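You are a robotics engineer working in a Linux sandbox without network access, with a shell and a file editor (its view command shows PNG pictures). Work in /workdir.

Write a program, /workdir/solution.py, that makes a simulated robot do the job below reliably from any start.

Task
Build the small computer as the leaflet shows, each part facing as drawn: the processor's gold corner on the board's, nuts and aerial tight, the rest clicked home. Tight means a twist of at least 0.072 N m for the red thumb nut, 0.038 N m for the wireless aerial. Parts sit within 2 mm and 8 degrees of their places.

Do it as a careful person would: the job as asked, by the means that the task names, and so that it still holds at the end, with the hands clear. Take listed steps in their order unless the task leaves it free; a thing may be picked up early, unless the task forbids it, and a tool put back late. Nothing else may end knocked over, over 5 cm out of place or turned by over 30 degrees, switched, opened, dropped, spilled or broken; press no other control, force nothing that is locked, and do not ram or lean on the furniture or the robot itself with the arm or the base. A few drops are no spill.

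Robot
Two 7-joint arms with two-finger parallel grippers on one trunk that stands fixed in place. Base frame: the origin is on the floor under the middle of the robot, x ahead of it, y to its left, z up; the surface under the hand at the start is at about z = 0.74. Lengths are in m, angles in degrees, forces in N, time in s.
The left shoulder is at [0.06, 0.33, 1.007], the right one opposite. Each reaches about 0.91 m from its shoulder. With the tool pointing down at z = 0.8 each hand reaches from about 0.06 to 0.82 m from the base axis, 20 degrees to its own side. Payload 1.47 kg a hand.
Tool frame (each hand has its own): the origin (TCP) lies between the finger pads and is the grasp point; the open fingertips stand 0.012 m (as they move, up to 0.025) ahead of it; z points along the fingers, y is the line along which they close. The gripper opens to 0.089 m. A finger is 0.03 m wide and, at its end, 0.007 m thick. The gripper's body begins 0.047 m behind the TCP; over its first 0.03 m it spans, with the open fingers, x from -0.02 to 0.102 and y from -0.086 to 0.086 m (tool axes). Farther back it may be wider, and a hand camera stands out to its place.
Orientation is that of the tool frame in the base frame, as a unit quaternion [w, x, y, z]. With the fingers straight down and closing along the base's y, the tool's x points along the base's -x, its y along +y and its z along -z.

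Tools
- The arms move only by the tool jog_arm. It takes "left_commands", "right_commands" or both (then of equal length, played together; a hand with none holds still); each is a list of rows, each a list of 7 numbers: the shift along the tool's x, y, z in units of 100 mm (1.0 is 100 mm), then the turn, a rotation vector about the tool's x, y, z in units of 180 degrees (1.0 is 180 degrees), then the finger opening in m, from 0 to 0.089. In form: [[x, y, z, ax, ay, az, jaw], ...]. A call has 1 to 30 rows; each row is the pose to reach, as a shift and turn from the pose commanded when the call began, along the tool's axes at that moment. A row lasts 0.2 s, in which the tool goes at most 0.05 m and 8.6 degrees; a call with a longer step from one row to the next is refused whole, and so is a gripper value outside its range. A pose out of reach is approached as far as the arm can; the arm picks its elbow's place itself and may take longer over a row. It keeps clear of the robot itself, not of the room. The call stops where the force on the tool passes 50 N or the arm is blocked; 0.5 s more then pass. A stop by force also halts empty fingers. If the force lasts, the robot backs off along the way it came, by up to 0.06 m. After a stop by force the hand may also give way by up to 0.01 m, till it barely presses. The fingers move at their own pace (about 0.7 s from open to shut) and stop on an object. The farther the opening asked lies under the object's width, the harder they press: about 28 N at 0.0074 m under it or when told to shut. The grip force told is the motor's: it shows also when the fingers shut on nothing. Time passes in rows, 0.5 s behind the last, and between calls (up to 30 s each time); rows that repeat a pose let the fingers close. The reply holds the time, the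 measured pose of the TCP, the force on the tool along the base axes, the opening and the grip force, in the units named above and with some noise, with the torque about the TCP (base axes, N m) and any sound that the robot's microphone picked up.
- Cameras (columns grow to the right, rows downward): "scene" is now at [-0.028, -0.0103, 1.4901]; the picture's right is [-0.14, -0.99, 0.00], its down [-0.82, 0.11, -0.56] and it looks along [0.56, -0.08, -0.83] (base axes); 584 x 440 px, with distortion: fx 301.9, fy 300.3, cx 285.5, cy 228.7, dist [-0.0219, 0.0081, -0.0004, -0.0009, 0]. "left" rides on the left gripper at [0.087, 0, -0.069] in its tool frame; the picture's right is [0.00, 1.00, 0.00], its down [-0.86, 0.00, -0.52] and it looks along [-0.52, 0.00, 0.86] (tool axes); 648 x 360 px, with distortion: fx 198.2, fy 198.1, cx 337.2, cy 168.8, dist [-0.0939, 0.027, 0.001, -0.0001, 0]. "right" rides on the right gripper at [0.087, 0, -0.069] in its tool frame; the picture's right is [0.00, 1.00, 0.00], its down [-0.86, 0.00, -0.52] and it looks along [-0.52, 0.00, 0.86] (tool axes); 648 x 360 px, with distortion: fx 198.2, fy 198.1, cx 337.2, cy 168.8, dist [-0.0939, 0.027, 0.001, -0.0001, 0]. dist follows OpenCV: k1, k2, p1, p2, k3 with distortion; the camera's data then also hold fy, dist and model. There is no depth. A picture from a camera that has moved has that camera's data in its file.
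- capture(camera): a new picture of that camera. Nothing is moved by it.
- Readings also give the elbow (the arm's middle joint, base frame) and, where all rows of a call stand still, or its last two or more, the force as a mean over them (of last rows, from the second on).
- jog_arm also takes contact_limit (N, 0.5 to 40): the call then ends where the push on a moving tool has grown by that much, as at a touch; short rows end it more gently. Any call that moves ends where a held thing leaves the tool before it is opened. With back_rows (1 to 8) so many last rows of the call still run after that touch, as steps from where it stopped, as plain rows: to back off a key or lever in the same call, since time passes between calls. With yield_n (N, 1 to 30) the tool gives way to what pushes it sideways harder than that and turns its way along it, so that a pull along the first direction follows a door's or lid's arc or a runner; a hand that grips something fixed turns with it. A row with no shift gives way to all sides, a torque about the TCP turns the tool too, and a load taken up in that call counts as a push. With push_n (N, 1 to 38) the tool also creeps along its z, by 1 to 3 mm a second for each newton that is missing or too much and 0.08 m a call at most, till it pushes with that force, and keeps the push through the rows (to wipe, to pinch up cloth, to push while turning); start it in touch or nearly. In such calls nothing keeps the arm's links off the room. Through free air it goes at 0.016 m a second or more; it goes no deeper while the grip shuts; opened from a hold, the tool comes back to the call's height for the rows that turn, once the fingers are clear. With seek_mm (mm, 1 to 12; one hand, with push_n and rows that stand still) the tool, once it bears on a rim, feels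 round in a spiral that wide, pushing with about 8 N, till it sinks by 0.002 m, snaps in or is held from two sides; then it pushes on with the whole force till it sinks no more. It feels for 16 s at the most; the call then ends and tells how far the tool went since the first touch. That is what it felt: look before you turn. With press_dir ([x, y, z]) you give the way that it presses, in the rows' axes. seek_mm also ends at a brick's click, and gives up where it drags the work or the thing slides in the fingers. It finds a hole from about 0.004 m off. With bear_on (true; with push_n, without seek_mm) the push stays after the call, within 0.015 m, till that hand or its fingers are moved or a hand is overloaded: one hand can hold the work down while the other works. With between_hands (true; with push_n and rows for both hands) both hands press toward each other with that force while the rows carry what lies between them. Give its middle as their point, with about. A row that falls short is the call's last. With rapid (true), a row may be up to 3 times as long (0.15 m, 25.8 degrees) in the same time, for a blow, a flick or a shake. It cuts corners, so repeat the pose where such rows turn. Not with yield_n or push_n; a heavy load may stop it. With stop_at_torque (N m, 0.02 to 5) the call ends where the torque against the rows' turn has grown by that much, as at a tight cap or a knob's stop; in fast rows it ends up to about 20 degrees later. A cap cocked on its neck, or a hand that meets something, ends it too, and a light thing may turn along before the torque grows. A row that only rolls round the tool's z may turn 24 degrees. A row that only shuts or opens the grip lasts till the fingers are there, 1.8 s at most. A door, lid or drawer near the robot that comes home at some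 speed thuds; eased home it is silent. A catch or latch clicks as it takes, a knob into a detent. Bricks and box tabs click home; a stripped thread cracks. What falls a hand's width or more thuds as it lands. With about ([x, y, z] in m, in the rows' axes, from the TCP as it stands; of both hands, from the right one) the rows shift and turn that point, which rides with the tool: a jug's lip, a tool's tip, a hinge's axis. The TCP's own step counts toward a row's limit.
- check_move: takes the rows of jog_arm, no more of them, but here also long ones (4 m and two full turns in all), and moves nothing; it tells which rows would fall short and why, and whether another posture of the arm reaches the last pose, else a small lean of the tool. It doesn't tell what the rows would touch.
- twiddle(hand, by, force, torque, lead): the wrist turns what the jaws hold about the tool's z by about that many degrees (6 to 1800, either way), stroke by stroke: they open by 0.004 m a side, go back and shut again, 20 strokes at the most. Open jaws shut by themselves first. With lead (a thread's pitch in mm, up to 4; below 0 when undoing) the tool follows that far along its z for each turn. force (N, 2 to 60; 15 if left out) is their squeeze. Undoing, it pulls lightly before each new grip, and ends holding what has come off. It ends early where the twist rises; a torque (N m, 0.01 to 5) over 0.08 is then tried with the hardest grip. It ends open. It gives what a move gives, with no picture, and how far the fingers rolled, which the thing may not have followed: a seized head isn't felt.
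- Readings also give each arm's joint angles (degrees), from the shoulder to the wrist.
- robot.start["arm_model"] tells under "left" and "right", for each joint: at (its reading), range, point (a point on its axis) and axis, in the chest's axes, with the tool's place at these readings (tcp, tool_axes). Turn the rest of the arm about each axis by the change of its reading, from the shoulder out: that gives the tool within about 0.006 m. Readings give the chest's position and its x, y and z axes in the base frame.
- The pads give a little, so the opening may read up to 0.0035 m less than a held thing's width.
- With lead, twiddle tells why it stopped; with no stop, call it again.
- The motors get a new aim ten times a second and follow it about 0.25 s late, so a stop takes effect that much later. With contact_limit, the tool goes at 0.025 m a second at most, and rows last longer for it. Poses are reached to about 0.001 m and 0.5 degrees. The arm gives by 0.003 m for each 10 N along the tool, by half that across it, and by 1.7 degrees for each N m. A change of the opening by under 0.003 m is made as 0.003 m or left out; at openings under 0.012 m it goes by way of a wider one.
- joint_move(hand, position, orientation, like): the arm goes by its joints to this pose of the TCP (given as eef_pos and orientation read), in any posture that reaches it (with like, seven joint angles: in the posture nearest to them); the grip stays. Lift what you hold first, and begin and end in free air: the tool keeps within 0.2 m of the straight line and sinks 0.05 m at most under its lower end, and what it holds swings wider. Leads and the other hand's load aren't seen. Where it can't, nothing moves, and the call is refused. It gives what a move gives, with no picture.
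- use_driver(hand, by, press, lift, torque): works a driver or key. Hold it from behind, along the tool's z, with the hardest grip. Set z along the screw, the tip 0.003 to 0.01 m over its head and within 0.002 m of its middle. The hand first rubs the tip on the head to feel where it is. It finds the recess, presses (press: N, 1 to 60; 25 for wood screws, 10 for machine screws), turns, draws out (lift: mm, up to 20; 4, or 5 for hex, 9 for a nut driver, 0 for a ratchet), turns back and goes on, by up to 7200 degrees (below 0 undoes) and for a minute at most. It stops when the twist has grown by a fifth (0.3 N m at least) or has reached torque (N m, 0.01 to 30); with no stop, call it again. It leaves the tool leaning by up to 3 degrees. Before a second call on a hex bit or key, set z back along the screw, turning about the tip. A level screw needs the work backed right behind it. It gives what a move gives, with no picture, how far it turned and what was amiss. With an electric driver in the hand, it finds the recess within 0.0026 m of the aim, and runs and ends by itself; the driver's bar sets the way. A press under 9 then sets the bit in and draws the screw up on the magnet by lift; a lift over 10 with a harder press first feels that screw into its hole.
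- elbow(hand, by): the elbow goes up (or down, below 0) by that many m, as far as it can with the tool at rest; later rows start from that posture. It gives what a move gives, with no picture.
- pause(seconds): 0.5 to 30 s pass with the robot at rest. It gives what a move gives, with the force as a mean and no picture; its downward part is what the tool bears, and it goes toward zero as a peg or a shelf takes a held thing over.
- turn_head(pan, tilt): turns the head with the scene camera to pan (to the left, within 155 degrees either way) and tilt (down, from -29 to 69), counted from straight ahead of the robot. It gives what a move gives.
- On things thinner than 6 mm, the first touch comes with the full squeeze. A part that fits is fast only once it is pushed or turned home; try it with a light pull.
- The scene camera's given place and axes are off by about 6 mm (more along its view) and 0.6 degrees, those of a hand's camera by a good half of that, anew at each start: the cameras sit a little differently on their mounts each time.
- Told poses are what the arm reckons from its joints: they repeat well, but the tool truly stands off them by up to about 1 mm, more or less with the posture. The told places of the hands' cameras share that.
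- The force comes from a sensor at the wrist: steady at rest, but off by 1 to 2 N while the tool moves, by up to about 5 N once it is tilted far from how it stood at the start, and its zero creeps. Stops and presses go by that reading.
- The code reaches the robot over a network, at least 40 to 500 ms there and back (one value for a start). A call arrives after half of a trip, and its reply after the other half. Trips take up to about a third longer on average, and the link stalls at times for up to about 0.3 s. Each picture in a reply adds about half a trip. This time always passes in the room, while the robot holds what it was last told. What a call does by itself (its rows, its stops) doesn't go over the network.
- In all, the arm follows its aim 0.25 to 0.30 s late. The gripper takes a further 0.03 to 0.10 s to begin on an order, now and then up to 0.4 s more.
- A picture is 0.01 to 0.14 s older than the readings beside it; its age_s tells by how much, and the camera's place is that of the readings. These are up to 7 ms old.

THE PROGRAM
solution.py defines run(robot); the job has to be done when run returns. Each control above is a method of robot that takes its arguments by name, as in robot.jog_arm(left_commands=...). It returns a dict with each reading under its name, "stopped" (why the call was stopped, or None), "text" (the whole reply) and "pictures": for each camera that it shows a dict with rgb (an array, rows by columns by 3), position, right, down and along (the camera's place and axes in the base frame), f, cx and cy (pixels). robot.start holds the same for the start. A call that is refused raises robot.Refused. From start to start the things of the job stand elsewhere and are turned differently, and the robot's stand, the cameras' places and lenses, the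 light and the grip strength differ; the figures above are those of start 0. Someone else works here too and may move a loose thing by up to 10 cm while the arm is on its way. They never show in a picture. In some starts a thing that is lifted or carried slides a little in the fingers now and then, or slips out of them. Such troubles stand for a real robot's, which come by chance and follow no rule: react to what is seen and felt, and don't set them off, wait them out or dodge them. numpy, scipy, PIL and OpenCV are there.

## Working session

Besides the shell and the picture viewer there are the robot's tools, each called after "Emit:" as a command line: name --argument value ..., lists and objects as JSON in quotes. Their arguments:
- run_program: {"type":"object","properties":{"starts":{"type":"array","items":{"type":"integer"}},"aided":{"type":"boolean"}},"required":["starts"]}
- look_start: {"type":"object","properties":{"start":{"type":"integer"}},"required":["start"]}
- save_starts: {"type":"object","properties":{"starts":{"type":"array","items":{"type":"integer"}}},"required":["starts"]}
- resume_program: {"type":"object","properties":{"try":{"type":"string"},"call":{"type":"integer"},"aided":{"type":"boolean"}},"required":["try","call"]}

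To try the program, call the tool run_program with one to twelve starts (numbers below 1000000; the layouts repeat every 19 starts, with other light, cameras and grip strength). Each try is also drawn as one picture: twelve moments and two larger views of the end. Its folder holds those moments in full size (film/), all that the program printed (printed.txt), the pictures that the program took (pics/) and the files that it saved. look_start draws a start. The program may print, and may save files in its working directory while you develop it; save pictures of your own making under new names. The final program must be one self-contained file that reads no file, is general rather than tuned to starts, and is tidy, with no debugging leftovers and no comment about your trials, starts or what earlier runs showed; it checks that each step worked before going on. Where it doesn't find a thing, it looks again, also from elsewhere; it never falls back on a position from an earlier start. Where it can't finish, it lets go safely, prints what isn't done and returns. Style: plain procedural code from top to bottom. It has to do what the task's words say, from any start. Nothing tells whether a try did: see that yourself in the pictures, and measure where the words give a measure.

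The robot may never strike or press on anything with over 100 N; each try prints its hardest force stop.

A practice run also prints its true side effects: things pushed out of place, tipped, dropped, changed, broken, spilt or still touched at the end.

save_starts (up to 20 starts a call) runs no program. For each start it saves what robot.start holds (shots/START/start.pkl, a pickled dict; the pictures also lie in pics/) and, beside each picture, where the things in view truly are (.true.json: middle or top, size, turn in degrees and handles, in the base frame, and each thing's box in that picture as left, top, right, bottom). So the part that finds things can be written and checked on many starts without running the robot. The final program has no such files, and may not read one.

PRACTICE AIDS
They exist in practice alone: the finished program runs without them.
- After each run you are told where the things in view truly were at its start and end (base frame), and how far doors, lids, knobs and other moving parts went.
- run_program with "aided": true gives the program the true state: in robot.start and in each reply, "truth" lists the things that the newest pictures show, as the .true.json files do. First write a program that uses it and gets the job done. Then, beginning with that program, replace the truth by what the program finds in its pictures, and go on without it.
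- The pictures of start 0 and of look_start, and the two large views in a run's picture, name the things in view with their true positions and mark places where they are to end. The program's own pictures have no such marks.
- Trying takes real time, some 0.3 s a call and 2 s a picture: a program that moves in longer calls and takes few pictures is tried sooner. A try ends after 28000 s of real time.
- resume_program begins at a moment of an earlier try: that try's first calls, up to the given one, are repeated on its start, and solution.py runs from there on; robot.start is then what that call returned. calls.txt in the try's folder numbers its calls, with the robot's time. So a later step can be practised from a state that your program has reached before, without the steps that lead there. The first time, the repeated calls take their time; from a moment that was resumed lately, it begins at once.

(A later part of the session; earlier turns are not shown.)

```bash
cd /workdir && cat src/c_fit.py src/d_find.py src/e_motion.py
```

```text
# ---------------------------------------------------------------- fitting shapes to pictures

# For each material, a mix of red, green and blue that is higher on it than beside it.
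CONTRAST = {"black": (-1, -1, -1), "red": (1, -0.8, -0.5), "gold": (1, 0, -1), "white": (1, 0, -0.3),
            "blue": (0, -1, 0.6), "green": (0, 0, 0), "metal": (0, 0, 0), "hole": (0, 0, 0), "any": (0, 0, 0)}


def project(lens, points):
    """Pixels of points given in the camera's frame."""
    fx, fy, cx, cy, k1, k2, p1, p2 = lens
    depth = np.maximum(points[..., 2], 1.0)
    x, y = np.clip(points[..., 0] / depth, -5, 5), np.clip(points[..., 1] / depth, -5, 5)
    r2 = x * x + y * y
    scale = 1 + r2 * (k1 + r2 * k2)
    return np.stack([fx * (x * scale + 2 * p1 * x * y + p2 * (r2 + 2 * x * x)) + cx,
                     fy * (y * scale + p1 * (r2 + 2 * y * y) + 2 * p2 * x * y) + cy], -1)


def pixels_of(view, points):
    return project(view["lens"], apply(inverse(view["pose"]), points))


def sample(image, pixels):
    """The image at an array of pixels with two leading axes; zero outside the picture."""
    return cv2.remap(image, np.clip(pixels, -9, 9999).astype(np.float32), None, cv2.INTER_LINEAR)


def hidden(points, eye, solids, grow):
    """Which points have one of the solids, grown by a margin, between them and the eye."""
    result = np.zeros(len(points), bool)
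    rays = (points - eye) / length(points - eye)[:, None]
    for solid in solids:
        middle = solid["middle"] - eye
        near = np.flatnonzero(middle @ middle - (rays @ middle) ** 2 < (solid["radius"] + 2 * abs(grow)) ** 2)
        start = solid["normals"] @ eye - solid["limits"] - grow
        slope = (points[near] - eye) @ solid["normals"].T + 1e-9
        enter = np.where(slope < 0, -start / slope, 0).max(1, initial=0)
        leave = np.where(slope > 0, -start / slope, 1).min(1, initial=1)
        result[near[enter < leave]] = True
    return result


def in_sight(view, points, others=()):
    """Which points of the base frame the view shows, past its own gripper and other things."""
    pixels = pixels_of(view, points)
    seen = ((pixels > 4) & (pixels < np.array(view["image"].shape[1::-1]) - 5)).all(1)
    for shape, pose in [(gripper_shape(view["opening"]), view["tool"]), *others]:
        back = inverse(pose)
        seen[seen] = ~hidden(apply(back, points[seen]), apply(back, view["pose"][:3, 3]), shape, 1.2)
    return seen


def outline(view, shape, pose, others=()):
    """Points on the visible outlines of a shape's solids, with their outward directions in the picture."""
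    drawn = [solid for solid in shape if solid["outlined"]]
    edges = np.vstack([solid["edges"] for solid in drawn])
    contrast = np.vstack([[CONTRAST[solid["material"]]] * len(solid["edges"]) for solid in drawn])
    to_camera = inverse(view["pose"]) @ pose
    eye = inverse(to_camera)[:3, 3]
    facing = ((eye - edges[:, :1]) * edges[:, 2:]).sum(2) > 0
    ends = edges[:, :2] - eye
    ends /= length(ends)[..., None]
    span = view["lens"][0] * length(ends[:, 0] - ends[:, 1])
    counts = np.where(facing[:, 0] != facing[:, 1], np.ceil(span / 2 - 0.15), 0).astype(int)
    edge = np.repeat(np.arange(len(edges)), counts)
    along = (np.arange(len(edge)) - (np.cumsum(counts) - counts)[edge] + 0.5) / counts[edge]
    run = edges[edge, 1] - edges[edge, 0]
    points = edges[edge, 0] + along[:, None] * run
    keep = in_sight(view, apply(pose, points), others)
    keep[keep] = ~hidden(points[keep], eye, shape, -0.1)
    points, run, edge, along = points[keep], run[keep], edge[keep], along[keep]
    pixels = project(view["lens"], apply(to_camera, points))
    tangent = project(view["lens"], apply(to_camera, points + 1e-3 * run)) - pixels
    normal = tangent[:, ::-1] * [1, -1] / (length(tangent)[:, None] + 1e-12)
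    outward = np.cross(run, points - eye)
    outward *= (np.sign((outward * edges[edge, 2:].sum(1)).sum(1)) / length(outward))[:, None]
    outward = project(view["lens"], apply(to_camera, points + 0.1 * outward)) - pixels
    normal *= np.where((normal * outward).sum(1) < 0, -1, 1)[:, None]
    return {"points": points, "pixels": pixels, "normal": normal, "contrast": contrast[edge],
            "edge": edge, "along": along,  # DEV
            "weight": span[edge] / counts[edge] / 2}


def edge_strength(view, line, pixels, spread):
    """Change of colour across the outline at trial pixels (one row a point), where its sense fits the material."""
    tangent = line["normal"][:, None, ::-1] * [1, -1]
    slopes = [sum(sample(image, pixels + step * tangent) for step in spread) for image in view["slopes"]]
    inward = -(slopes[0] * line["normal"][:, None, :1] + slopes[1] * line["normal"][:, None, 1:]) / len(spread)
    return length(inward), (inward * line["contrast"][:, None]).sum(2) >= 0


def match_edges(view, shape, pose, reach, others=()):
    """The outline, with the offset in pixels from each point to the picture's edge nearby."""
    line = outline(view, shape, pose, others)
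    if not len(line["points"]):
        return dict(line, offset=np.zeros(0), trust=np.zeros(0))
    steps = np.arange(-2 * reach - 0.5, 2 * reach + 0.6, 0.5)
    trials = line["pixels"][:, None] + steps[:, None] * line["normal"][:, None]
    strength, sensible = edge_strength(view, line, trials, (-1.5, 0, 1.5))
    before, here, after = strength[:, :-2], strength[:, 1:-1], strength[:, 2:]
    peak = (here > before) & (here >= after) & sensible[:, 1:-1]
    merit = peak * here * np.exp(-0.5 * (steps[1:-1] / reach) ** 2)
    best = np.arange(len(merit)), merit.argmax(1)
    bend = np.maximum(2 * here[best] - before[best] - after[best], 1e-6)
    line["offset"] = steps[1:-1][best[1]] + np.clip(0.25 * (after[best] - before[best]) / bend, -0.25, 0.25)
    line["trust"] = peak[best] * np.clip((here[best] - view["grain"]) / 6, 0, 1)
    return line


def misses(line, lens, to_camera):
    moved = project(lens, apply(to_camera, line["points"])) - line["pixels"]
    return (moved * line["normal"]).sum(1) - line["offset"]


def least_misses(errors, weight, values, leeway, scale):
    """Robust Gauss-Newton steps; each value is drawn toward zero by its leeway."""
    first = errors(values)
    slope = np.stack([(errors(values + 0.01 * step) - first) / 0.01 for step in np.eye(len(values))], 1)
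    pull, change = 1 / np.square(leeway), np.zeros(len(values))
    for _ in range(6):
        firm = weight / (1 + ((first + slope @ change) / scale) ** 2)
        change = -np.linalg.solve((slope.T * firm) @ slope + np.diag(pull), (slope.T * firm) @ first + pull * values)
    return values + change


def support(lines):
    """The share of the outlines that lies on edges of the pictures."""
    found = sum((line["weight"] * line["trust"] * (abs(line["offset"]) < 0.8)).sum() for line in lines)
    return found / (sum(line["weight"].sum() for line in lines) + 2)


def refine(shape, pose, views, leeway, others=(), reach=2.5):
    """The pose near the given one whose outlines fit the views best, and its support.

    The leeway tells how far it may stray along and about each of its own axes.
    """
    six = np.zeros(6)
    for width in (reach, reach, 0.5 * reach + 0.5, 1.0, 1.0):
        lines = [match_edges(view, shape, pose @ from_six(six), width, others) for view in views]
        starts = [inverse(view["pose"]) @ pose for view in views]

        def errors(values):
            return np.concatenate([misses(line, view["lens"], start @ from_six(values))
                                   for line, view, start in zip(lines, views, starts)])
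        weight = np.concatenate([line["weight"] * line["trust"] for line in lines])
        six = least_misses(errors, weight, six, leeway, 0.4 * width)
    return pose @ from_six(six), support(lines)


def search(shape, poses, views, offsets, others=()):
    """Among the poses, each moved by each of the offsets, the one with most edges under its outlines."""
    best, best_score = poses[0], -1.0
    for pose in poses:
        score, total = np.zeros(len(offsets)), 2.0
        for view in views:
            line = outline(view, shape, pose, others)
            line = {key: value[::1 + len(value) // 250] for key, value in line.items()}
            if len(line["points"]):
                points = apply(pose, line["points"])[:, None] + offsets
                pixels = pixels_of(view, points)
                strength, sensible = edge_strength(view, line, pixels, (0,))
                score += line["weight"] @ (sensible * strength / (strength + 10))
                total += line["weight"].sum()
        if score.max() / total > best_score:
            best, best_score = shift(*offsets[score.argmax()]) @ pose, score.max() / total
    return best


def lattice(step, *spans):
    """Offsets on a grid that reaches each span either way."""
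    return np.array(list(itertools.product(*[step * np.arange(-(span // step), span // step + 1) for span in spans])))


def make_view(shot, camera):
    """A hand camera's picture in balanced colours, with its true pose and that of the tool that carries it."""
    picture = shot["picture"]
    image = np.float32(picture["rgb"] * camera["gains"])
    smooth = cv2.GaussianBlur(image, (0, 0), 0.6)
    slopes = [cv2.Scharr(smooth, -1, 1, 0, scale=1 / 32), cv2.Scharr(smooth, -1, 0, 1, scale=1 / 32)]
    return dict(shot, image=image, slopes=slopes, grain=1.5 * np.median(length(slopes[0][::4, ::4])),
                pose=shot["told"] @ camera["error"], tool=shot["told"] @ inverse(camera["mount"]),
                lens=np.r_[picture["f"], picture["fy"], picture["cx"] - 0.5, picture["cy"] - 0.5, picture["dist"][:4]])


def camera_error(shape, pose, views):
    """How a hand camera sits off its told place, from views of one thing, and that thing's pose.

    Each view may stray a little by itself too, as the arm does.
    """
    leeway = np.r_[4, 4, 5, 0.4, 0.4, 0.4, 9, 9, 0.3, 0.2, 0.2, 3, [0.4, 0.4, 0.4, 0.1, 0.1, 0.1] * len(views)]
    values = np.zeros(len(leeway))

    def strayed(values):
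        return [dict(view, pose=view["tool"] @ from_six(stray) @ inverse(view["tool"]) @ view["told"] @ from_six(values))
                for view, stray in zip(views, values[12:].reshape(-1, 6))]

    def errors(values):
        return np.concatenate([misses(line, view["lens"], inverse(view["pose"]) @ pose @ from_six(values[6:]))
                               for line, view in zip(lines, strayed(values))])
    for reach in (8, 6, 4, 2.5, 1.5, 1, 1):
        lines = [match_edges(view, shape, pose @ from_six(values[6:]), reach) for view in strayed(values)]
        weight = np.concatenate([line["weight"] * line["trust"] for line in lines])
        values = least_misses(errors, weight, values, leeway, 0.4 * reach)
    return from_six(values), pose @ from_six(values[6:]), support(lines)


# ---------------------------------------------------------------- finding things by their colours

TABLE_COLOUR = np.array([88.0, 120.0, 137.0])

# Each material's brightness, redness and blueness, and the spread of each.
COLOURS = {"table": (4.8, -0.21, 0.12, 0.33, 0.055, 0.045), "black": (3.75, -0.05, 0.01, 0.3, 0.07, 0.08),
           "white": (5.15, -0.03, -0.04, 0.3, 0.05, 0.06), "metal": (4.5, -0.05, -0.02, 0.28, 0.055, 0.06),
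           "red": (4.35, 0.7, -0.02, 0.5, 0.3, 0.08), "gold": (4.7, 0.2, -0.45, 0.4, 0.1, 0.15),
           "blue": (4.4, -0.19, 0.45, 0.45, 0.09, 0.15), "green": (3.95, -0.24, -0.16, 0.35, 0.09, 0.06)}


def material_shares(rgb):
    """For each material, how well each colour of an array fits it, from 0 to 1."""
    level = rgb.mean(-1)
    tint = np.stack([np.log(level + 10), *[(rgb[..., k] - rgb[..., 1]) / (level + 25) for k in (0, 2)]], -1)
    odds = np.array([(1 + (((tint - np.float32(colour[:3])) / np.float32(colour[3:])) ** 2).sum(-1) / 6) ** -4
                     for colour in COLOURS.values()])
    return dict(zip(COLOURS, odds / odds.max(0)))


def colour_balance(views):
    """The gains that give the table its usual colour."""
    points = lattice(10, 200, 500, 0) + [480, 0, TABLE]
    colours = [sample(view["image"], pixels_of(view, points)[None])[0][in_sight(view, points)] for view in views]
    return TABLE_COLOUR / np.median(np.vstack(colours), 0)


def first_hits(shape, eye, rays):
    """Where each ray from the eye first meets the shape, as a multiple of the ray, and the material there."""
    depth, material = np.full(len(rays), np.inf), np.full(len(rays), "table")
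    for solid in [solid for solid in shape if solid["material"] in COLOURS]:
        start, slope = solid["normals"] @ eye - solid["limits"], rays @ solid["normals"].T + 1e-9
        enter = np.where(slope < 0, -start / slope, 0).max(1)
        hit = enter < np.minimum(np.where(slope > 0, -start / slope, np.inf).min(1), depth)
        depth[hit], material[hit] = enter[hit], solid["material"]
    return depth, material


def material_weights(materials):
    """Weights that let a material count by the root of its share of the samples."""
    _, which, counts = np.unique(materials, return_inverse=True, return_counts=True)
    return counts[which] ** -0.5 / np.sqrt(counts).sum()


def likeness(shape, pose, views, others=()):
    """How well the colours in the views fit the shape at this pose, from 0 to 1."""
    corners = corners_of(shape)
    aims = np.random.default_rng(0).uniform(corners.min(0), corners.max(0), (900, 3))
    colours, materials = [], []
    for view in views:
        eye = apply(inverse(pose), view["pose"][:3, 3])
        depth, material = first_hits(shape, eye, aims - eye)
        points = apply(pose, eye + (aims - eye) * np.minimum(depth, 9)[:, None])
        seen = np.isfinite(depth) & in_sight(view, points, others)
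        colours.append(sample(view["image"], pixels_of(view, points)[None])[0][seen])
        materials.extend(material[seen])
    if len(materials) < 10:
        return 0.0
    shares = material_shares(np.vstack(colours))
    return material_weights(materials) @ [shares[name][k] for k, name in enumerate(materials)]


def uncovered(view, covers):
    """An image that is 1 where the view looks past its own gripper and the covering things."""
    mask = np.ones(view["image"].shape[:2], np.float32)
    for shape, pose in [(gripper_shape(view["opening"])[2:], view["tool"]), *covers]:
        for solid in shape:
            pixels = pixels_of(view, apply(pose, solid["corners"]))
            if abs(pixels).max() < 1500:
                cv2.fillConvexPoly(mask, cv2.convexHull(np.int32(pixels.round())), 0)
    mask[int(pixels_of(view, apply(view["tool"], [22, 0, -38]))[1]):] = 0
    return cv2.erode(mask, np.ones((3, 3)), borderValue=0)


def new_chart(views, cell, covers=(), middle=(490, 0), span=(350, 660)):
    """A chart from above of the table round a point, made from the views."""
    axes = [middle[k] + cell * np.arange(-(span[k] // cell), span[k] // cell + 1) for k in (0, 1)]
    sources = [(view, uncovered(view, covers), material_shares(view["image"])) for view in views]
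    chart = {"cell": cell, "cells": np.stack(np.meshgrid(*axes, indexing="ij"), -1), "sources": sources, "layers": {}}
    bare = cv2.morphologyEx(np.uint8(chart_layer(chart, TABLE)["table"] > 0.8), cv2.MORPH_OPEN, np.ones((5, 5)))
    chart["on table"] = cv2.fillConvexPoly(bare, cv2.convexHull(cv2.findNonZero(bare)), 1) if bare.any() else bare
    return chart


def chart_layer(chart, height):
    """The material shares of the chart's cells at a height. Steep views count most."""
    if height not in chart["layers"]:
        points = np.dstack([chart["cells"], np.full(chart["cells"].shape[:2], height)])
        sums, total = dict.fromkeys(COLOURS, 0), np.float32(1e-5)
        for view, clear, shares in chart["sources"]:
            pixels, rays = pixels_of(view, points), view["pose"][:3, 3] - points
            weight = sample(clear, pixels) * np.float32(np.maximum(rays[..., 2], 0) / length(rays)) ** 8
            sums = {name: sums[name] + weight * sample(shares[name], pixels) for name in sums}
            total = total + weight
        chart["layers"][height] = {name: sums[name] / total for name in sums}
    return chart["layers"][height]


def template_scores(chart, shape, pose):
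    """How well the shape, seen from above with bare table round it, fits at each cell of the chart."""
    cell = chart["cell"]
    half = int(abs(corners_of(shape, pose)[:, :2]).max() / cell) + 4
    eye = apply(inverse(pose), [0, 0, TABLE + 1e5])
    ground = lattice(cell, half * cell, half * cell, 0) + [0, 0, TABLE]
    depth, material = (part.reshape(2 * half + 1, -1) for part in first_hits(shape, eye, apply(inverse(pose), ground) - eye))
    heights = TABLE + 3 * np.round(np.sqrt((1 - np.minimum(depth, 1)) * 1e5 / 3)) ** 2
    distance = cv2.distanceTransform(np.uint8(material == "table"), cv2.DIST_L2, 3)
    used = (distance == 0) | ((distance > 1.2) & (distance < 3.2))
    logs, weights = [], []
    for name in np.unique(material[used]):
        cells = used & (material == name)
        share = sum(cv2.filter2D(chart_layer(chart, height)[name], -1, np.float32(cells & (heights == height)),
                                 borderType=cv2.BORDER_REPLICATE) for height in np.unique(heights[cells]))
        logs.append(np.log(0.05 + 0.95 * share / int(cells.sum())))
        weights.append(int(cells.sum()) ** 0.4)
    return np.exp(sum(weight * log for weight, log in zip(weights, logs)) / sum(weights)) * chart["on table"]


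def spot(chart, shape, poses, count=1):
    """The best places in the chart for the shape in one of the poses, best first, as (pose, score)."""
    scores = np.array([template_scores(chart, shape, pose) for pose in poses])
    best, found = scores.max(0), []
    for _ in range(count):
        row, column = np.unravel_index(best.argmax(), best.shape)
        place = chart["cells"][row, column]
        found.append((shift(*place) @ poses[scores[:, row, column].argmax()], best[row, column]))
        best[length(chart["cells"] - place) < 14] = 0
    return found


# ---------------------------------------------------------------- moving the arms

DOWN = turn(y=180)
WIDE_OPEN = 89.0
EASY_POSTURE = [-35, -37, 0, 134, 0, 83, -35]
GIVE = np.array([0.15, 0.15, 0.3])
MOUNT = shift(87, 0, -69) @ turn(y=-31.17) @ turn(z=90)


def new_hand(robot, name):
    side = 1 if name == "left" else -1
    hand = {"robot": robot, "name": name, "side": side, "shoulder": np.array([60, 330 * side]), "opening": WIDE_OPEN,
            "camera": {"mount": MOUNT, "error": np.eye(4), "gains": np.ones(3)}, "holds": None}
    note_readings(hand, robot.start)
    return hand


def note_readings(hand, reply):
    name = hand["name"]
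    hand["pose"] = shift(*(1000 * np.array(reply[name + "_eef_pos"])))
    hand["pose"][:3, :3] = Rotation.from_quat(np.roll(reply[name + "_orientation"], -1)).as_matrix()
    hand["width"], hand["joints"] = 1000 * reply[name + "_width"], reply[name + "_joint angles"]
    hand["force"] = np.array(reply[name + "_force"]) @ hand["pose"][:3, :3]
    hand["torque"] = np.array(reply[name + "_wrist_torque"]) @ hand["pose"][:3, :3]
    hand["aim"] = hand["pose"] @ shift(*(-GIVE * hand["force"]))
    hand["reply"] = reply  # DEV


def pointing(position, yaw, lean=(0.0, 0.0)):
    """The tool pointing down, turned about the vertical and then leant about a level axis."""
    return shift(*position) @ turn(*lean) @ turn(z=yaw) @ DOWN


def easiest_yaw(hand, position):
    """The yaw at which the wrist is in the middle of its range."""
    return np.degrees(np.arctan2(position[1] - 330 * hand["side"], position[0] - 60)) + 177 * hand["side"]


def wrist_angles(hand, pose):
    """The yaw, within the wrist's range, and the lean of a tool pose."""
    axis = np.cross([0, 0, -1], pose[:3, 2])
    lean = axis / (length(axis) + 1e-12) * np.degrees(np.arctan2(length(axis), -pose[2, 2]))
    middle = easiest_yaw(hand, apply(pose, [0, 0, -200]))
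    return np.r_[middle + wrap(heading(turn(*-lean) @ pose @ DOWN) - middle), lean[:2]]


def line_to(hand, start, goal, step):
    """Poses for one row each along a straight line, slower at both ends."""
    first, last = (np.r_[pose[:3, 3], wrist_angles(hand, pose)] for pose in (start, goal))
    way = last - first
    count = int(np.ceil(max(length(way[:3]) / step, length(way[3:]) / 7.5, 0.1)))
    shares = [1.0] if count < 2 else np.r_[np.arange(0.5, count), count] / count
    return [pointing(at[:3], at[3], at[4:]) for at in first + np.outer(shares, way)]


def rows_for(hand, path):
    """Tool poses as the argument of a call; rows count from the pose that the arm last aimed at."""
    steps = [to_six(inverse(hand["aim"]) @ pose) / np.repeat([100, 180], 3) for pose in path]
    return {hand["name"] + "_commands": [[*step.tolist(), hand["opening"] / 1000] for step in steps]}


def reaches(hand, *goals):
    """Whether the arm can go through the goals from where it is."""
    path = []
    for start, goal in zip((hand["aim"], *goals), goals):
        line = line_to(hand, start, goal, 45)
        path += line[::-1 - len(line) * len(goals) // 28][::-1]
    try:
        reply = hand["robot"].check_move(**rows_for(hand, path))
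    except hand["robot"].Refused:
        return False
    log("check", reply["text"])  # DEV
    return not reply.get(hand["name"] + " hand would fall short")


def play(hand, path, **options):
    """Runs tool poses as rows. Gives the last reply."""
    for first in range(0, len(path), 22):
        part, before = path[first:first + 22], hand["pose"]
        reply = hand["robot"].jog_arm(**rows_for(hand, part), **options)
        note_readings(hand, reply)
        log_move(hand, part[-1], options, reply)  # DEV
        miss = to_six(inverse(hand["aim"]) @ part[-1])
        faith = 0.7 if length(to_six(inverse(before) @ hand["pose"])) > 2 else 1
        hand["aim"] = hand["aim"] @ from_six(faith * miss * (abs(miss) < np.repeat([1.5, 0.8], 3)))
        if reply["stopped"]:
            break
    return reply


def move(hand, *goals, step=45.0, rest=0, **options):
    """Moves through the goals in straight lines and stays for a number of rows."""
    path = []
    for start, goal in zip((hand["aim"], *goals), goals):
        path += line_to(hand, start, goal, step)
    reply = play(hand, path + path[-1:] * rest, **options)
    if "left the tool" in str(reply["stopped"]) and not hand["holds"]:
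        return move(hand, *goals, step=step, rest=rest, **options)
    return reply


def set_opening(hand, opening):
    hand["opening"] = float(np.clip(opening, 0, WIDE_OPEN))
    return play(hand, [hand["aim"]] * 2)


def push(hand, force):
    """Pushes along the tool for a second. Tells whether something clicked."""
    reply = play(hand, [hand["aim"] @ shift(*(GIVE * hand["force"])[:2])] * 5, push_n=force)
    return clicked(reply)


def clicked(reply):
    return any(sound in str(reply.get("heard")) for sound in ("snap", "click"))


def relax(hand):
    """Gives way till the tool hardly presses on anything."""
    for _ in range(3):
        if length(hand["force"]) > 4:
            move(hand, hand["pose"], step=5, rest=1)


def wrist_strain(hand, pose):
    """How far the wrist is from the middle of its range at a pose."""
    return abs(wrist_angles(hand, pose)[0] - easiest_yaw(hand, apply(pose, [0, 0, -200])))


def take_view(hand):
    picture = hand["robot"].capture(camera=hand["name"])["pictures"][hand["name"]]
    log_view(hand, picture)  # DEV
    told = shift(*(1000 * np.array(picture["position"])))
    told[:3, :3] = Rotation.from_matrix(np.c_[picture["right"], picture["down"], picture["along"]]).as_matrix()
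    return make_view({"picture": picture, "told": told, "reading": hand["pose"], "opening": hand["width"]},
                     hand["camera"])
```

```bash
cd /workdir && cat src/f_world.py src/g_pick.py
```

```text
# ---------------------------------------------------------------- keeping track of the things on the table

CAMERA_BOX = box(20, 104, -17, 17, -130, -56)
LOOSE = ["processor", "graphics card", "fan", "heat sink", *[f"{kind} {n}" for kind in ("nut", "spacer") for n in "1234"]]


def kind_of(name):
    return name.rstrip(" 1234")


def shape_of(name):
    return SHAPES[kind_of(name)]


def things_but(job, *names):
    """The shapes and poses of all known things but the named ones."""
    return [(shape_of(name), pose) for name, pose in job["poses"].items() if name not in names]


def things_near(job, name):
    """The things that may hide a part of the named one."""
    shape, pose = shape_of(name), job["poses"][name]
    return [thing for thing in things_but(job, name) if clearance(shape[:1], pose, [thing]) < 100]


def hand_shape(job, hand):
    """The gripper with its camera and what it holds, in the tool's frame."""
    if hand["holds"]:
        return gripper_shape(hand["width"]) + [CAMERA_BOX] + placed(shape_of(hand["holds"]), hand["load"])
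    return gripper_shape(hand["opening"]) + gripper_shape(hand["width"]) + [CAMERA_BOX]


def still_holds(job, hand):
    """Notes where the hand's load is, or where it was lost."""
    name = hand["holds"]
    if name:
        job["poses"][name] = hand["pose"] @ hand["load"]
        if hand["width"] < hand["opening"] + 0.9:
            log("LOST", name)  # DEV
            hand["holds"] = None
            forget(job, name)
    return hand["holds"] is not None


def forget(job, name):
    job["last seen"][name] = job["poses"].pop(name)[:3, 3]
    job["rides on"].pop(name, None)


def travel(job, hand, goal):
    """Goes up, across and down to the goal, as low as the things on the way allow. Tells whether it got there."""
    shape, others = hand_shape(job, hand), things_but(job, hand["holds"], other_hand(job, hand)["holds"])
    way = [hand["aim"], *line_to(hand, hand["aim"], goal, 25)]
    height = TABLE + 50 + max(pose[2, 3] - corners_of(shape, pose)[:, 2].min() for pose in way)
    room = min(18, clearance(shape, way[0], others) - 2, clearance(shape, way[-1], others) - 2)
    for pose in way:
        while height < TABLE + 400 and clearance(shape, at_height(pose, height), others) < max(room, 8):
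            height += 15
    start, end = (at_height(pose, max(height, pose[2, 3])) for pose in (way[0], goal))
    reply = move(hand, start, end, rest=1)
    if not reply["stopped"] and height > goal[2, 3]:
        reply = move(hand, goal, step=15, rest=1, contact_limit=8)
    still_holds(job, hand)
    return not reply["stopped"]


def twisted(hand):
    """Whether the upper arm or the forearm has rolled far from its easy posture."""
    return max(abs(hand["joints"][2]), abs(hand["joints"][4])) > 40


def park(job, hand):
    """Takes the hand out of the way and untwists its arm."""
    goal = pointing([300, 500 * hand["side"], TABLE + 320], 180 * hand["side"])
    if length((hand["pose"] - goal)[:3, 3]) > 20 and travel(job, hand, goal) and twisted(hand):
        orientation = np.roll(Rotation.from_matrix(goal[:3, :3]).as_quat(), 1)
        with contextlib.suppress(hand["robot"].Refused):
            note_readings(hand, hand["robot"].joint_move(hand=hand["name"], position=(goal[:3, 3] / 1000).tolist(),
                                                         orientation=orientation.tolist(), like=EASY_POSTURE))
        log("untwisted", hand["joints"])  # DEV


def make_ready(job, hand):
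    park(job, other_hand(job, hand))
    if twisted(hand):
        park(job, hand)


def other_hand(job, hand):
    return job["hands"][hand is job["hands"][0]]


def view_from_above(job, hand, point, height, yaw):
    """A view that looks nearly straight down at a point of the table."""
    park(job, other_hand(job, hand))
    if not hand["holds"]:
        hand["opening"] = WIDE_OPEN
    travel(job, hand, pointing([*point[:2], TABLE + height], yaw) @ turn(y=20))
    return take_view(hand)


def survey(job, hand, offset):
    """Views of the hand's half of the table."""
    return [view_from_above(job, hand, (x + offset, hand["side"] * (y + 2 * offset)), 310, 90 * hand["side"])
            for x, y in [(330, 360), (560, 360), (560, 100), (330, 100)]]


def resting_poses(kind):
    rests, step, span = RESTS[kind]
    return [shift(z=TABLE) @ turn(z=yaw) @ rest for rest in rests for yaw in range(0, span, step)]


def fit_loose(job, name, views, span):
    """Fits a thing that lies within a span of its noted pose to the views. Tells whether it is there."""
    kind, pose, others = kind_of(name), job["poses"][name], things_near(job, name)
    middle = shift(*corners_of(SHAPES[kind], pose).mean(0))
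    shape = placed(SHAPES[kind], inverse(middle) @ pose)
    turns = [0] if kind in ROUND or span < 3 else range(-6, 7, 3)
    propped = kind == "graphics card" or (kind in ("heat sink", "fan") and clearance(SHAPES[kind], pose, others) < 1)
    rise, lean = (3, 4) if propped else (0.4, 0.1)
    found = search(shape, [middle @ turn(z=yaw) for yaw in turns], views, lattice(1, span, span, 0), others)
    found, edges = refine(shape, found, views, [3, 3, rise, lean, lean, 0.01 if kind in ROUND else 4], others, 1.5)
    colours = likeness(shape, found, views, others)
    log("fit", name, to_six(inverse(middle) @ found), "edges %.2f colours %.2f" % (edges, colours))  # DEV
    if edges + colours > 0.9:
        job["poses"][name] = found @ inverse(middle) @ pose
    return edges + colours > 0.9


def nearest_views(views, pose, count):
    return sorted(views, key=lambda view: length((view["pose"] - pose)[:2, 3]))[:count]


def find_fixtures(job, views):
    """Notes the leaflet, the board on its stand and the holder with its parts."""
    chart = new_chart(views, 6)
    for name in ("leaflet", "board", "holder"):
        pose, score = spot(chart, LOOKS.get(name, SHAPES[name]), resting_poses(name))[0]
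        if name not in job["poses"] and score > 0.5:
            job["poses"][name] = pose
            if name != "leaflet":
                fit_loose(job, name, nearest_views(views, pose, 4), 7)
            riders = {"leaflet": {}, "board": {"stand": np.eye(4)}, "holder": IN_HOLDER}[name]
            job["poses"].update({rider: job["poses"][name] @ place for rider, place in riders.items()})
            job["rides on"].update(dict.fromkeys(riders if name == "holder" else (), name))


def find_loose(job, views, **area):
    """Notes those of the loose parts that aren't known and that the views show."""
    for kind, names in itertools.groupby([name for name in LOOSE if name not in job["poses"]], kind_of):
        chart = new_chart(views, 3, things_but(job, "holder"), **area)
        candidates = spot(chart, SHAPES[kind], resting_poses(kind), 8)
        log("spot", kind, [(pose[:2, 3].round().tolist(), round(float(score), 2)) for pose, score in candidates])  # DEV
        for name in names:
            while name not in job["poses"] and candidates and candidates[0][1] > 0.45:
                job["poses"][name] = pose = candidates.pop(0)[0]
                if not fit_loose(job, name, nearest_views(views, pose, 3), 5):
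                    del job["poses"][name]


def calibrate(job, hand):
    """Learns how the hand's camera truly sits, from views all round the frame."""
    park(job, other_hand(job, hand))
    middle, views = job["poses"]["frame"][:3, 3], []
    for yaw, lean, height in [(-120, 0, 120), (-60, 25, 150), (0, 0, 100), (60, 25, 150), (120, 0, 75)]:
        yaw = easiest_yaw(hand, middle) + yaw * hand["side"]
        travel(job, hand, pointing(middle + [0, 0, height], yaw) @ turn(y=lean))
        views.append(take_view(hand))
    mount = MOUNT @ from_six(np.median([to_six(inverse(view["reading"] @ MOUNT) @ view["told"]) for view in views], 0))
    error, pose, edges = camera_error(SHAPES["frame"], job["poses"]["frame"], views)
    log("calibrated", hand["name"], to_six(error), to_six(pose), edges, mount[:3, 3])  # DEV
    if edges > 0.7:
        hand["camera"].update(error=error, mount=mount)
        job["poses"]["frame"] = pose
    return edges > 0.7


def take_stock(job):
    """Looks over the table, calibrates both hand cameras and notes where everything is."""
    surveys = [survey(job, hand, 0) for hand in job["hands"]]

    def best_views():
        return [make_view(view, hand["camera"]) for hand, views in zip(job["hands"], surveys) for view in views]
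    for hand, views in zip(job["hands"], surveys):
        hand["camera"]["gains"] = hand["camera"]["gains"] * colour_balance(views)
    job["poses"]["frame"] = spot(new_chart(best_views(), 6), SHAPES["frame"], resting_poses("frame"))[0][0]
    if not all(calibrate(job, hand) for hand in job["hands"][::-1]):
        return False
    find_fixtures(job, best_views())
    find_loose(job, best_views())
    return True


def group_of(job, base):
    """The frame or the holder with the parts that ride on it."""
    return [base, *[name for name, under in job["rides on"].items() if under == base]]


def shape_of_group(job, names):
    back = inverse(job["poses"][names[0]])
    return [solid for name in names for solid in placed(shape_of(name), back @ job["poses"][name])]


def carry_group(job, base, motion):
    for name in group_of(job, base):
        job["poses"][name] = motion @ job["poses"][name]


def fit_group(job, base, views):
    """Fits the frame or the holder, with what rides on it, to the views. Tells whether it is there."""
    names, pose = group_of(job, base), job["poses"][base]
    fitted = [name for name in names if base == "holder" or name in ("frame", "board")]
    shape = shape_of_group(job, fitted)
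    others = [thing for thing in things_but(job, *fitted) if clearance(shape[:1], pose, [thing]) < 150]
    level = shift(*pose[:2, 3], TABLE) @ turn(z=heading(pose)) @ RESTS[base][0][0]
    found = search(shape, [level @ turn(z=yaw) for yaw in (-2, 0, 2)], views, lattice(1, 8, 8, 0), others)
    found, edges = refine(shape, found, views, [3, 3, 0.6, 0.2, 0.2, 2], others, 1.5)
    log("group", base, to_six(inverse(level) @ found), "edges %.2f" % edges)  # DEV
    if edges > 0.5:
        carry_group(job, base, found @ inverse(pose))
    return edges > 0.5


def views_round(job, hand, place, height):
    """Views of a place from four sides, with the tool at a height over it or as near to that as there is room."""
    make_ready(job, hand)
    if not hand["holds"]:
        hand["opening"] = WIDE_OPEN
    out = np.r_[place[:2] - hand["shoulder"], 0]
    point = place + out * (np.clip(length(out), 240, 640) / length(out) - 1) + [0, 0, height]
    shape, others, views = hand_shape(job, hand), things_but(job, hand["holds"]), []
    yaws = easiest_yaw(hand, point) + np.array([-135, -45, 45, 135])
    for yaw in yaws[::-1] if wrist_angles(hand, hand["pose"])[0] > yaws.mean() else yaws:
        tool = pointing(point, yaw)
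        while clearance(shape, tool, others) < 18:
            tool = shift(z=10) @ tool
        travel(job, hand, tool)
        views.append(take_view(hand))
    return views


def look_again(job, name):
    """Looks for a part whose place isn't known: first where it was last seen, then over the whole table."""
    if name in job["last seen"]:
        place = job["last seen"][name]
        find_loose(job, views_round(job, job["hands"][int(place[1] < 0)], place, 200), middle=place, span=(170, 170))
    if name not in job["poses"]:
        find_loose(job, [view for hand in job["hands"] for view in survey(job, hand, 20)])
    return name in job["poses"]


def find_frame_again(job, hand):
    """Looks for the frame round its noted place. Tells whether it was found."""
    pose, names = job["poses"]["frame"], group_of(job, "frame")
    views = views_round(job, hand, pose[:3, 3], 200)
    chart = new_chart(views, 6, middle=pose[:2, 3], span=(300, 300))
    found = spot(chart, shape_of_group(job, names), resting_poses("frame"))[0][0]
    carry_group(job, "frame", found @ inverse(pose))
    return fit_group(job, "frame", views)


# ---------------------------------------------------------------- choosing grips

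FINGER_ROOM = 5.0


def fitting_grips(kind):
    """The grips with which a part is fitted, as the tool's pose in the part's frame and the width."""
    return [(pointing([x, y, tips + tip_depth(width)], yaw + flip) @ shift(slide), width)
            for x, y, tips, yaw, width in GRIPS[kind] for flip in (0, 180)
            for slide in ((0, -9, 9) if kind == "spacer" else (0,))]


def lying_grips(kind, pose):
    """Grips for a part that lies in some other way than it is fitted, each with how shaky it is."""
    floor = max(corners_of(SHAPES[kind], pose)[:, 2].min(), TABLE)
    for (point, axis, width), flip, lean, slide in itertools.product(PINCHES[kind], (1, -1), (0, -20, 20), (0, -9, 9)):
        across = flip * pose[:3, axis]
        if abs(across[2]) < 0.5:
            upright = shift(*apply(pose, point))
            level = np.cross([0, 0, 1], across) / length(across[:2])
            upright[:3, :3] = np.c_[level, across, np.cross(level, across)]
            for depth in (7, 4.5, 3, 1.7):
                tool = upright @ turn(y=lean) @ shift(slide, 0, depth - tip_depth(width))
                fingers = gripper_shape(width + 2)
                if corners_of(fingers, tool)[:, 2].min() > floor and clearance(fingers, tool, [(SHAPES[kind], pose)]) > 0.7:
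                    yield inverse(pose) @ tool, width, abs(slide) / 6 + abs(lean) / 8 + 6 / depth
                    break


def reach_cost(hand, pose):
    """How awkward a tool pose is for the arm."""
    away = length(apply(pose, [0, 0, -200])[:2] - [60, 330 * hand["side"]])
    strain = wrist_strain(hand, pose)
    return strain / 100 + max(strain - 145, 0) + max(away - 560, 0) / 25 + max(away - 720, 190 - away, 0) / 5


def open_hand(width):
    return gripper_shape(min(width + 2 * FINGER_ROOM, WIDE_OPEN)) + [CAMERA_BOX]


def crowding(pose, width, others):
    """How close the open gripper comes to other things at a pose."""
    shape = open_hand(width)
    gaps = [clearance(shape, pose, [thing]) for thing in others]
    return sum(max(12 - gap, 0) / 3 + 5 * max(1.5 - gap, 0) for gap in gaps)


def things_round(job, name, pose):
    """The things but the named one that a hand may meet at a pose."""
    return [thing for thing in things_but(job, name) if clearance(shape_of(name)[:1], pose, [thing]) < 130]


def seat_turns(name):
    return range(0, 360, 20) if kind_of(name) in ROUND else (0, 180) if name == "heat sink" else (0,)


def fitting_costs(job, name, seat, grip, width):
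    """For each hand, how awkward it is to fit the part with this grip."""
    seated = job["poses"]["frame"] @ seat
    tools = [seated @ turn(z=yaw) @ grip for yaw in seat_turns(name)]
    tight = 0 if kind_of(name) in ROUND else crowding(tools[0], width - 4, things_round(job, name, seated))
    return [tight + length(grip[:2, 3]) / 3 + min(reach_cost(hand, tool) for tool in tools) for hand in job["hands"]]


def taking_costs(job, tool, width, others):
    """For each hand, how awkward it is to take a part at this tool pose."""
    tight = crowding(tool, width, others)
    return [tight + reach_cost(hand, tool) + length(to_six(inverse(hand["pose"]) @ tool)) / 400 for hand in job["hands"]]


def meeting_pose(giver, grip, next_grip, place):
    """The pose of a part that changes hands, in which each tool leans in from its own side."""
    up, left = -grip[:3, 2] - next_grip[:3, 2], giver["side"] * (next_grip[:3, 2] - grip[:3, 2])
    pose = shift(*place)
    pose[:3, :3] = [axis / length(axis) for axis in (np.cross(left, up), left, up)]
    return pose @ shift(*-(grip + next_grip)[:3, 3] / 2)


def plan_pick(job, name, seat):
    """The best way to take a part: the hand, its grip and width, and the other hand's if it has to change hands."""
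    kind, pose = kind_of(name), job["poses"][name]
    others, plans = things_round(job, name, pose), []
    fittings = [(grip, width, fitting_costs(job, name, seat, grip, width)) for grip, width in fitting_grips(kind)]
    if pose[2, 2] > 0.8:
        for grip, width, costs in fittings:
            for hand, taking, fitting in zip(job["hands"], taking_costs(job, pose @ grip, width, others), costs):
                plans.append((taking + fitting, hand, grip, width, None))
    else:
        for grip, width, shaky in lying_grips(kind, pose):
            takings = taking_costs(job, pose @ grip, width, others)
            for next_grip, next_width, costs in fittings:
                tight = crowding(next_grip, next_width, [(open_hand(width), grip)])
                for hand, taking, fitting in zip(job["hands"], takings, costs[::-1]):
                    meeting = meeting_pose(hand, grip, next_grip, (430, 0, TABLE))
                    reach = reach_cost(hand, meeting @ grip) + reach_cost(other_hand(job, hand), meeting @ next_grip)
                    plans.append((shaky + taking + tight + reach + fitting, hand, grip, width, (next_grip, next_width)))
    plan = min(plans, key=lambda plan: plan[0])
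    log("plan", name, plan[1]["name"], "cost %.1f" % plan[0], plan[3], wrist_angles(plan[1], pose @ plan[2]), plan[2][:3, 3])  # DEV
    return plan[1:]


# ---------------------------------------------------------------- picking up


def turn_fan_as_drawn(job, view):
    """Notes which of its four sides the fan turns where, by its seven blades."""
    angles = np.radians(np.arange(0, 360, 3))
    ring = np.vstack([np.c_[radius * np.cos(angles), radius * np.sin(angles), 0 * angles + 11] for radius in (14, 17)])
    colour = sample(view["image"], pixels_of(view, apply(job["poses"]["fan"], ring))[None])[0]
    phase = np.degrees(np.angle((colour[:, 2] - colour[:, 0]) @ np.exp(7j * np.tile(angles, 2)))) / 7
    yaw = min((0, 90, 180, 270), key=lambda yaw: abs(wrap(phase - yaw - 1.3, 360 / 7)))
    log("fan phase", phase, yaw, wrap(phase - yaw - 1.3, 360 / 7))  # DEV
    job["poses"]["fan"] = job["poses"]["fan"] @ turn(z=yaw)


def hover_over(job, name, grip, width):
    """The tool pose short of a grip from which the camera sees the part before the fingers."""
    depth = tip_depth(width) - corners_of(shape_of(name), inverse(grip))[:, 2].min()
    return job["poses"][name] @ grip @ shift(z=-depth - 22)


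def close_on(job, hand, name, grip, width):
    """Moves from the hover onto the part and shuts the fingers, or else draws back. Tells whether they hold it."""
    goal, hover = job["poses"][name] @ grip, hover_over(job, name, grip, width)
    move(hand, hover @ shift(z=12), goal, step=5, rest=1, contact_limit=5)
    miss = to_six(inverse(hand["pose"]) @ goal)
    if length(miss) < 2.5:
        set_opening(hand, width - 12)
        log("closed", name, hand["width"], width, miss, hand["force"])  # DEV
        if max(width - 4, 0.9) < hand["width"] < width + 2:
            hand.update(holds=name, load=from_six(miss * [1, 0, 1, 0, 1, 0]) @ inverse(grip), held_width=hand["width"])
            job["rides on"].pop(name, None)
            return True
        set_opening(hand, width + 2 * FINGER_ROOM)
    move(hand, hover, step=10)
    return False


def let_go(job, hand, rise):
    """Opens the fingers and draws back."""
    relax(hand)
    if not other_hand(job, hand)["holds"]:
        still_holds(job, hand)
    hand["holds"] = None
    set_opening(hand, hand["held_width"] + 8)
    move(hand, hand["aim"] @ shift(z=-rise), step=15, rest=1)


def pick_up(job, name, seat):
    """Looks at a part closely and takes it. Gives the hand that holds it ready for fitting, if any."""
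    looked = False
    for _ in range(6):
        if name not in job["poses"] and not look_again(job, name):
            return None
        hand, grip, width, next_hold = plan_pick(job, name, seat)
        hover = hover_over(job, name, grip, width)
        if looked and length(to_six(inverse(hand["pose"]) @ hover)) < 8:
            if not close_on(job, hand, name, grip, width):
                return None
            move(hand, shift(z=30) @ hand["aim"], step=10)
            if not still_holds(job, hand):
                return None
            return change_hands(job, hand, *next_hold) if next_hold else hand
        make_ready(job, hand)
        hand["opening"] = min(width + 2 * FINGER_ROOM, WIDE_OPEN)
        travel(job, hand, hover)
        view = take_view(hand)
        looked = fit_group(job, "holder", [view]) if name in job["rides on"] else fit_loose(job, name, [view], 6)
        if not looked:
            forget(job, name)
        elif name == "fan":
            turn_fan_as_drawn(job, view)
    return None


def check_load(job, hand, view):
    """Measures how the held part sits in the fingers."""
    name = hand["holds"]
    pads = shift(z=tip_depth(hand["width"]) - 8)
    shape = placed(shape_of(name), inverse(pads) @ hand["load"])
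    leeway = [2, 1, 2, 2, 3, 1] if name == "board" else [1.5, 0.3, 1, 0.3, 2, 0.3]
    found, edges = refine(shape, view["tool"] @ pads, [view], leeway)
    slip = inverse(view["tool"] @ pads) @ found
    log("load", name, to_six(slip), "edges %.2f colours %.2f" % (edges, likeness(shape, found, [view])), hand["width"])  # DEV
    if name == "board" or (name == "graphics card" and hand["width"] > 20):
        hand["load"] = pads @ slip @ inverse(pads) @ hand["load"]
    job["poses"][name] = view["tool"] @ hand["load"]


def change_hands(job, giver, grip, width):
    """Passes the held part to the other hand over a clear place. Gives that hand if it holds the part."""
    name, taker = giver["holds"], other_hand(job, giver)
    held, others = inverse(giver["load"]), things_but(job, name)

    def cost(pose):
        room = clearance(shape_of(name), at_height(pose, TABLE), others)
        return (reach_cost(giver, pose @ held) + crowding(pose @ held, giver["width"], others) - min(room, 80) / 20
                + reach_cost(taker, pose @ grip) + crowding(pose @ grip, width, others))
    meetings = [meeting_pose(giver, held, grip, place) for place in lattice(60, 120, 240, 0) + [430, 0, TABLE + 130]]
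    if travel(job, giver, min(meetings, key=cost) @ held):
        check_load(job, giver, take_view(giver))
        taker["opening"] = width + 3 * FINGER_ROOM
        travel(job, taker, hover_over(job, name, grip, width))
        view, pose = take_view(taker), job["poses"][name]
        shape = shape_of(name) + placed(gripper_shape(giver["width"]), inverse(giver["load"]))
        shape = shape[:-12] + [solid if k in (2, 7) else faint(solid) for k, solid in enumerate(shape[-12:])]
        found, edges = refine(shape, search(shape, [pose], [view], lattice(1, 3, 3, 3)), [view], [2, 2, 2, 0.4, 0.4, 0.4])
        log("meeting", to_six(inverse(pose) @ found), edges)  # DEV
        job["poses"][name] = found
        if close_on(job, taker, name, grip, width):
            let_go(job, giver, 70)
            park(job, giver)
            return taker
    return None
```

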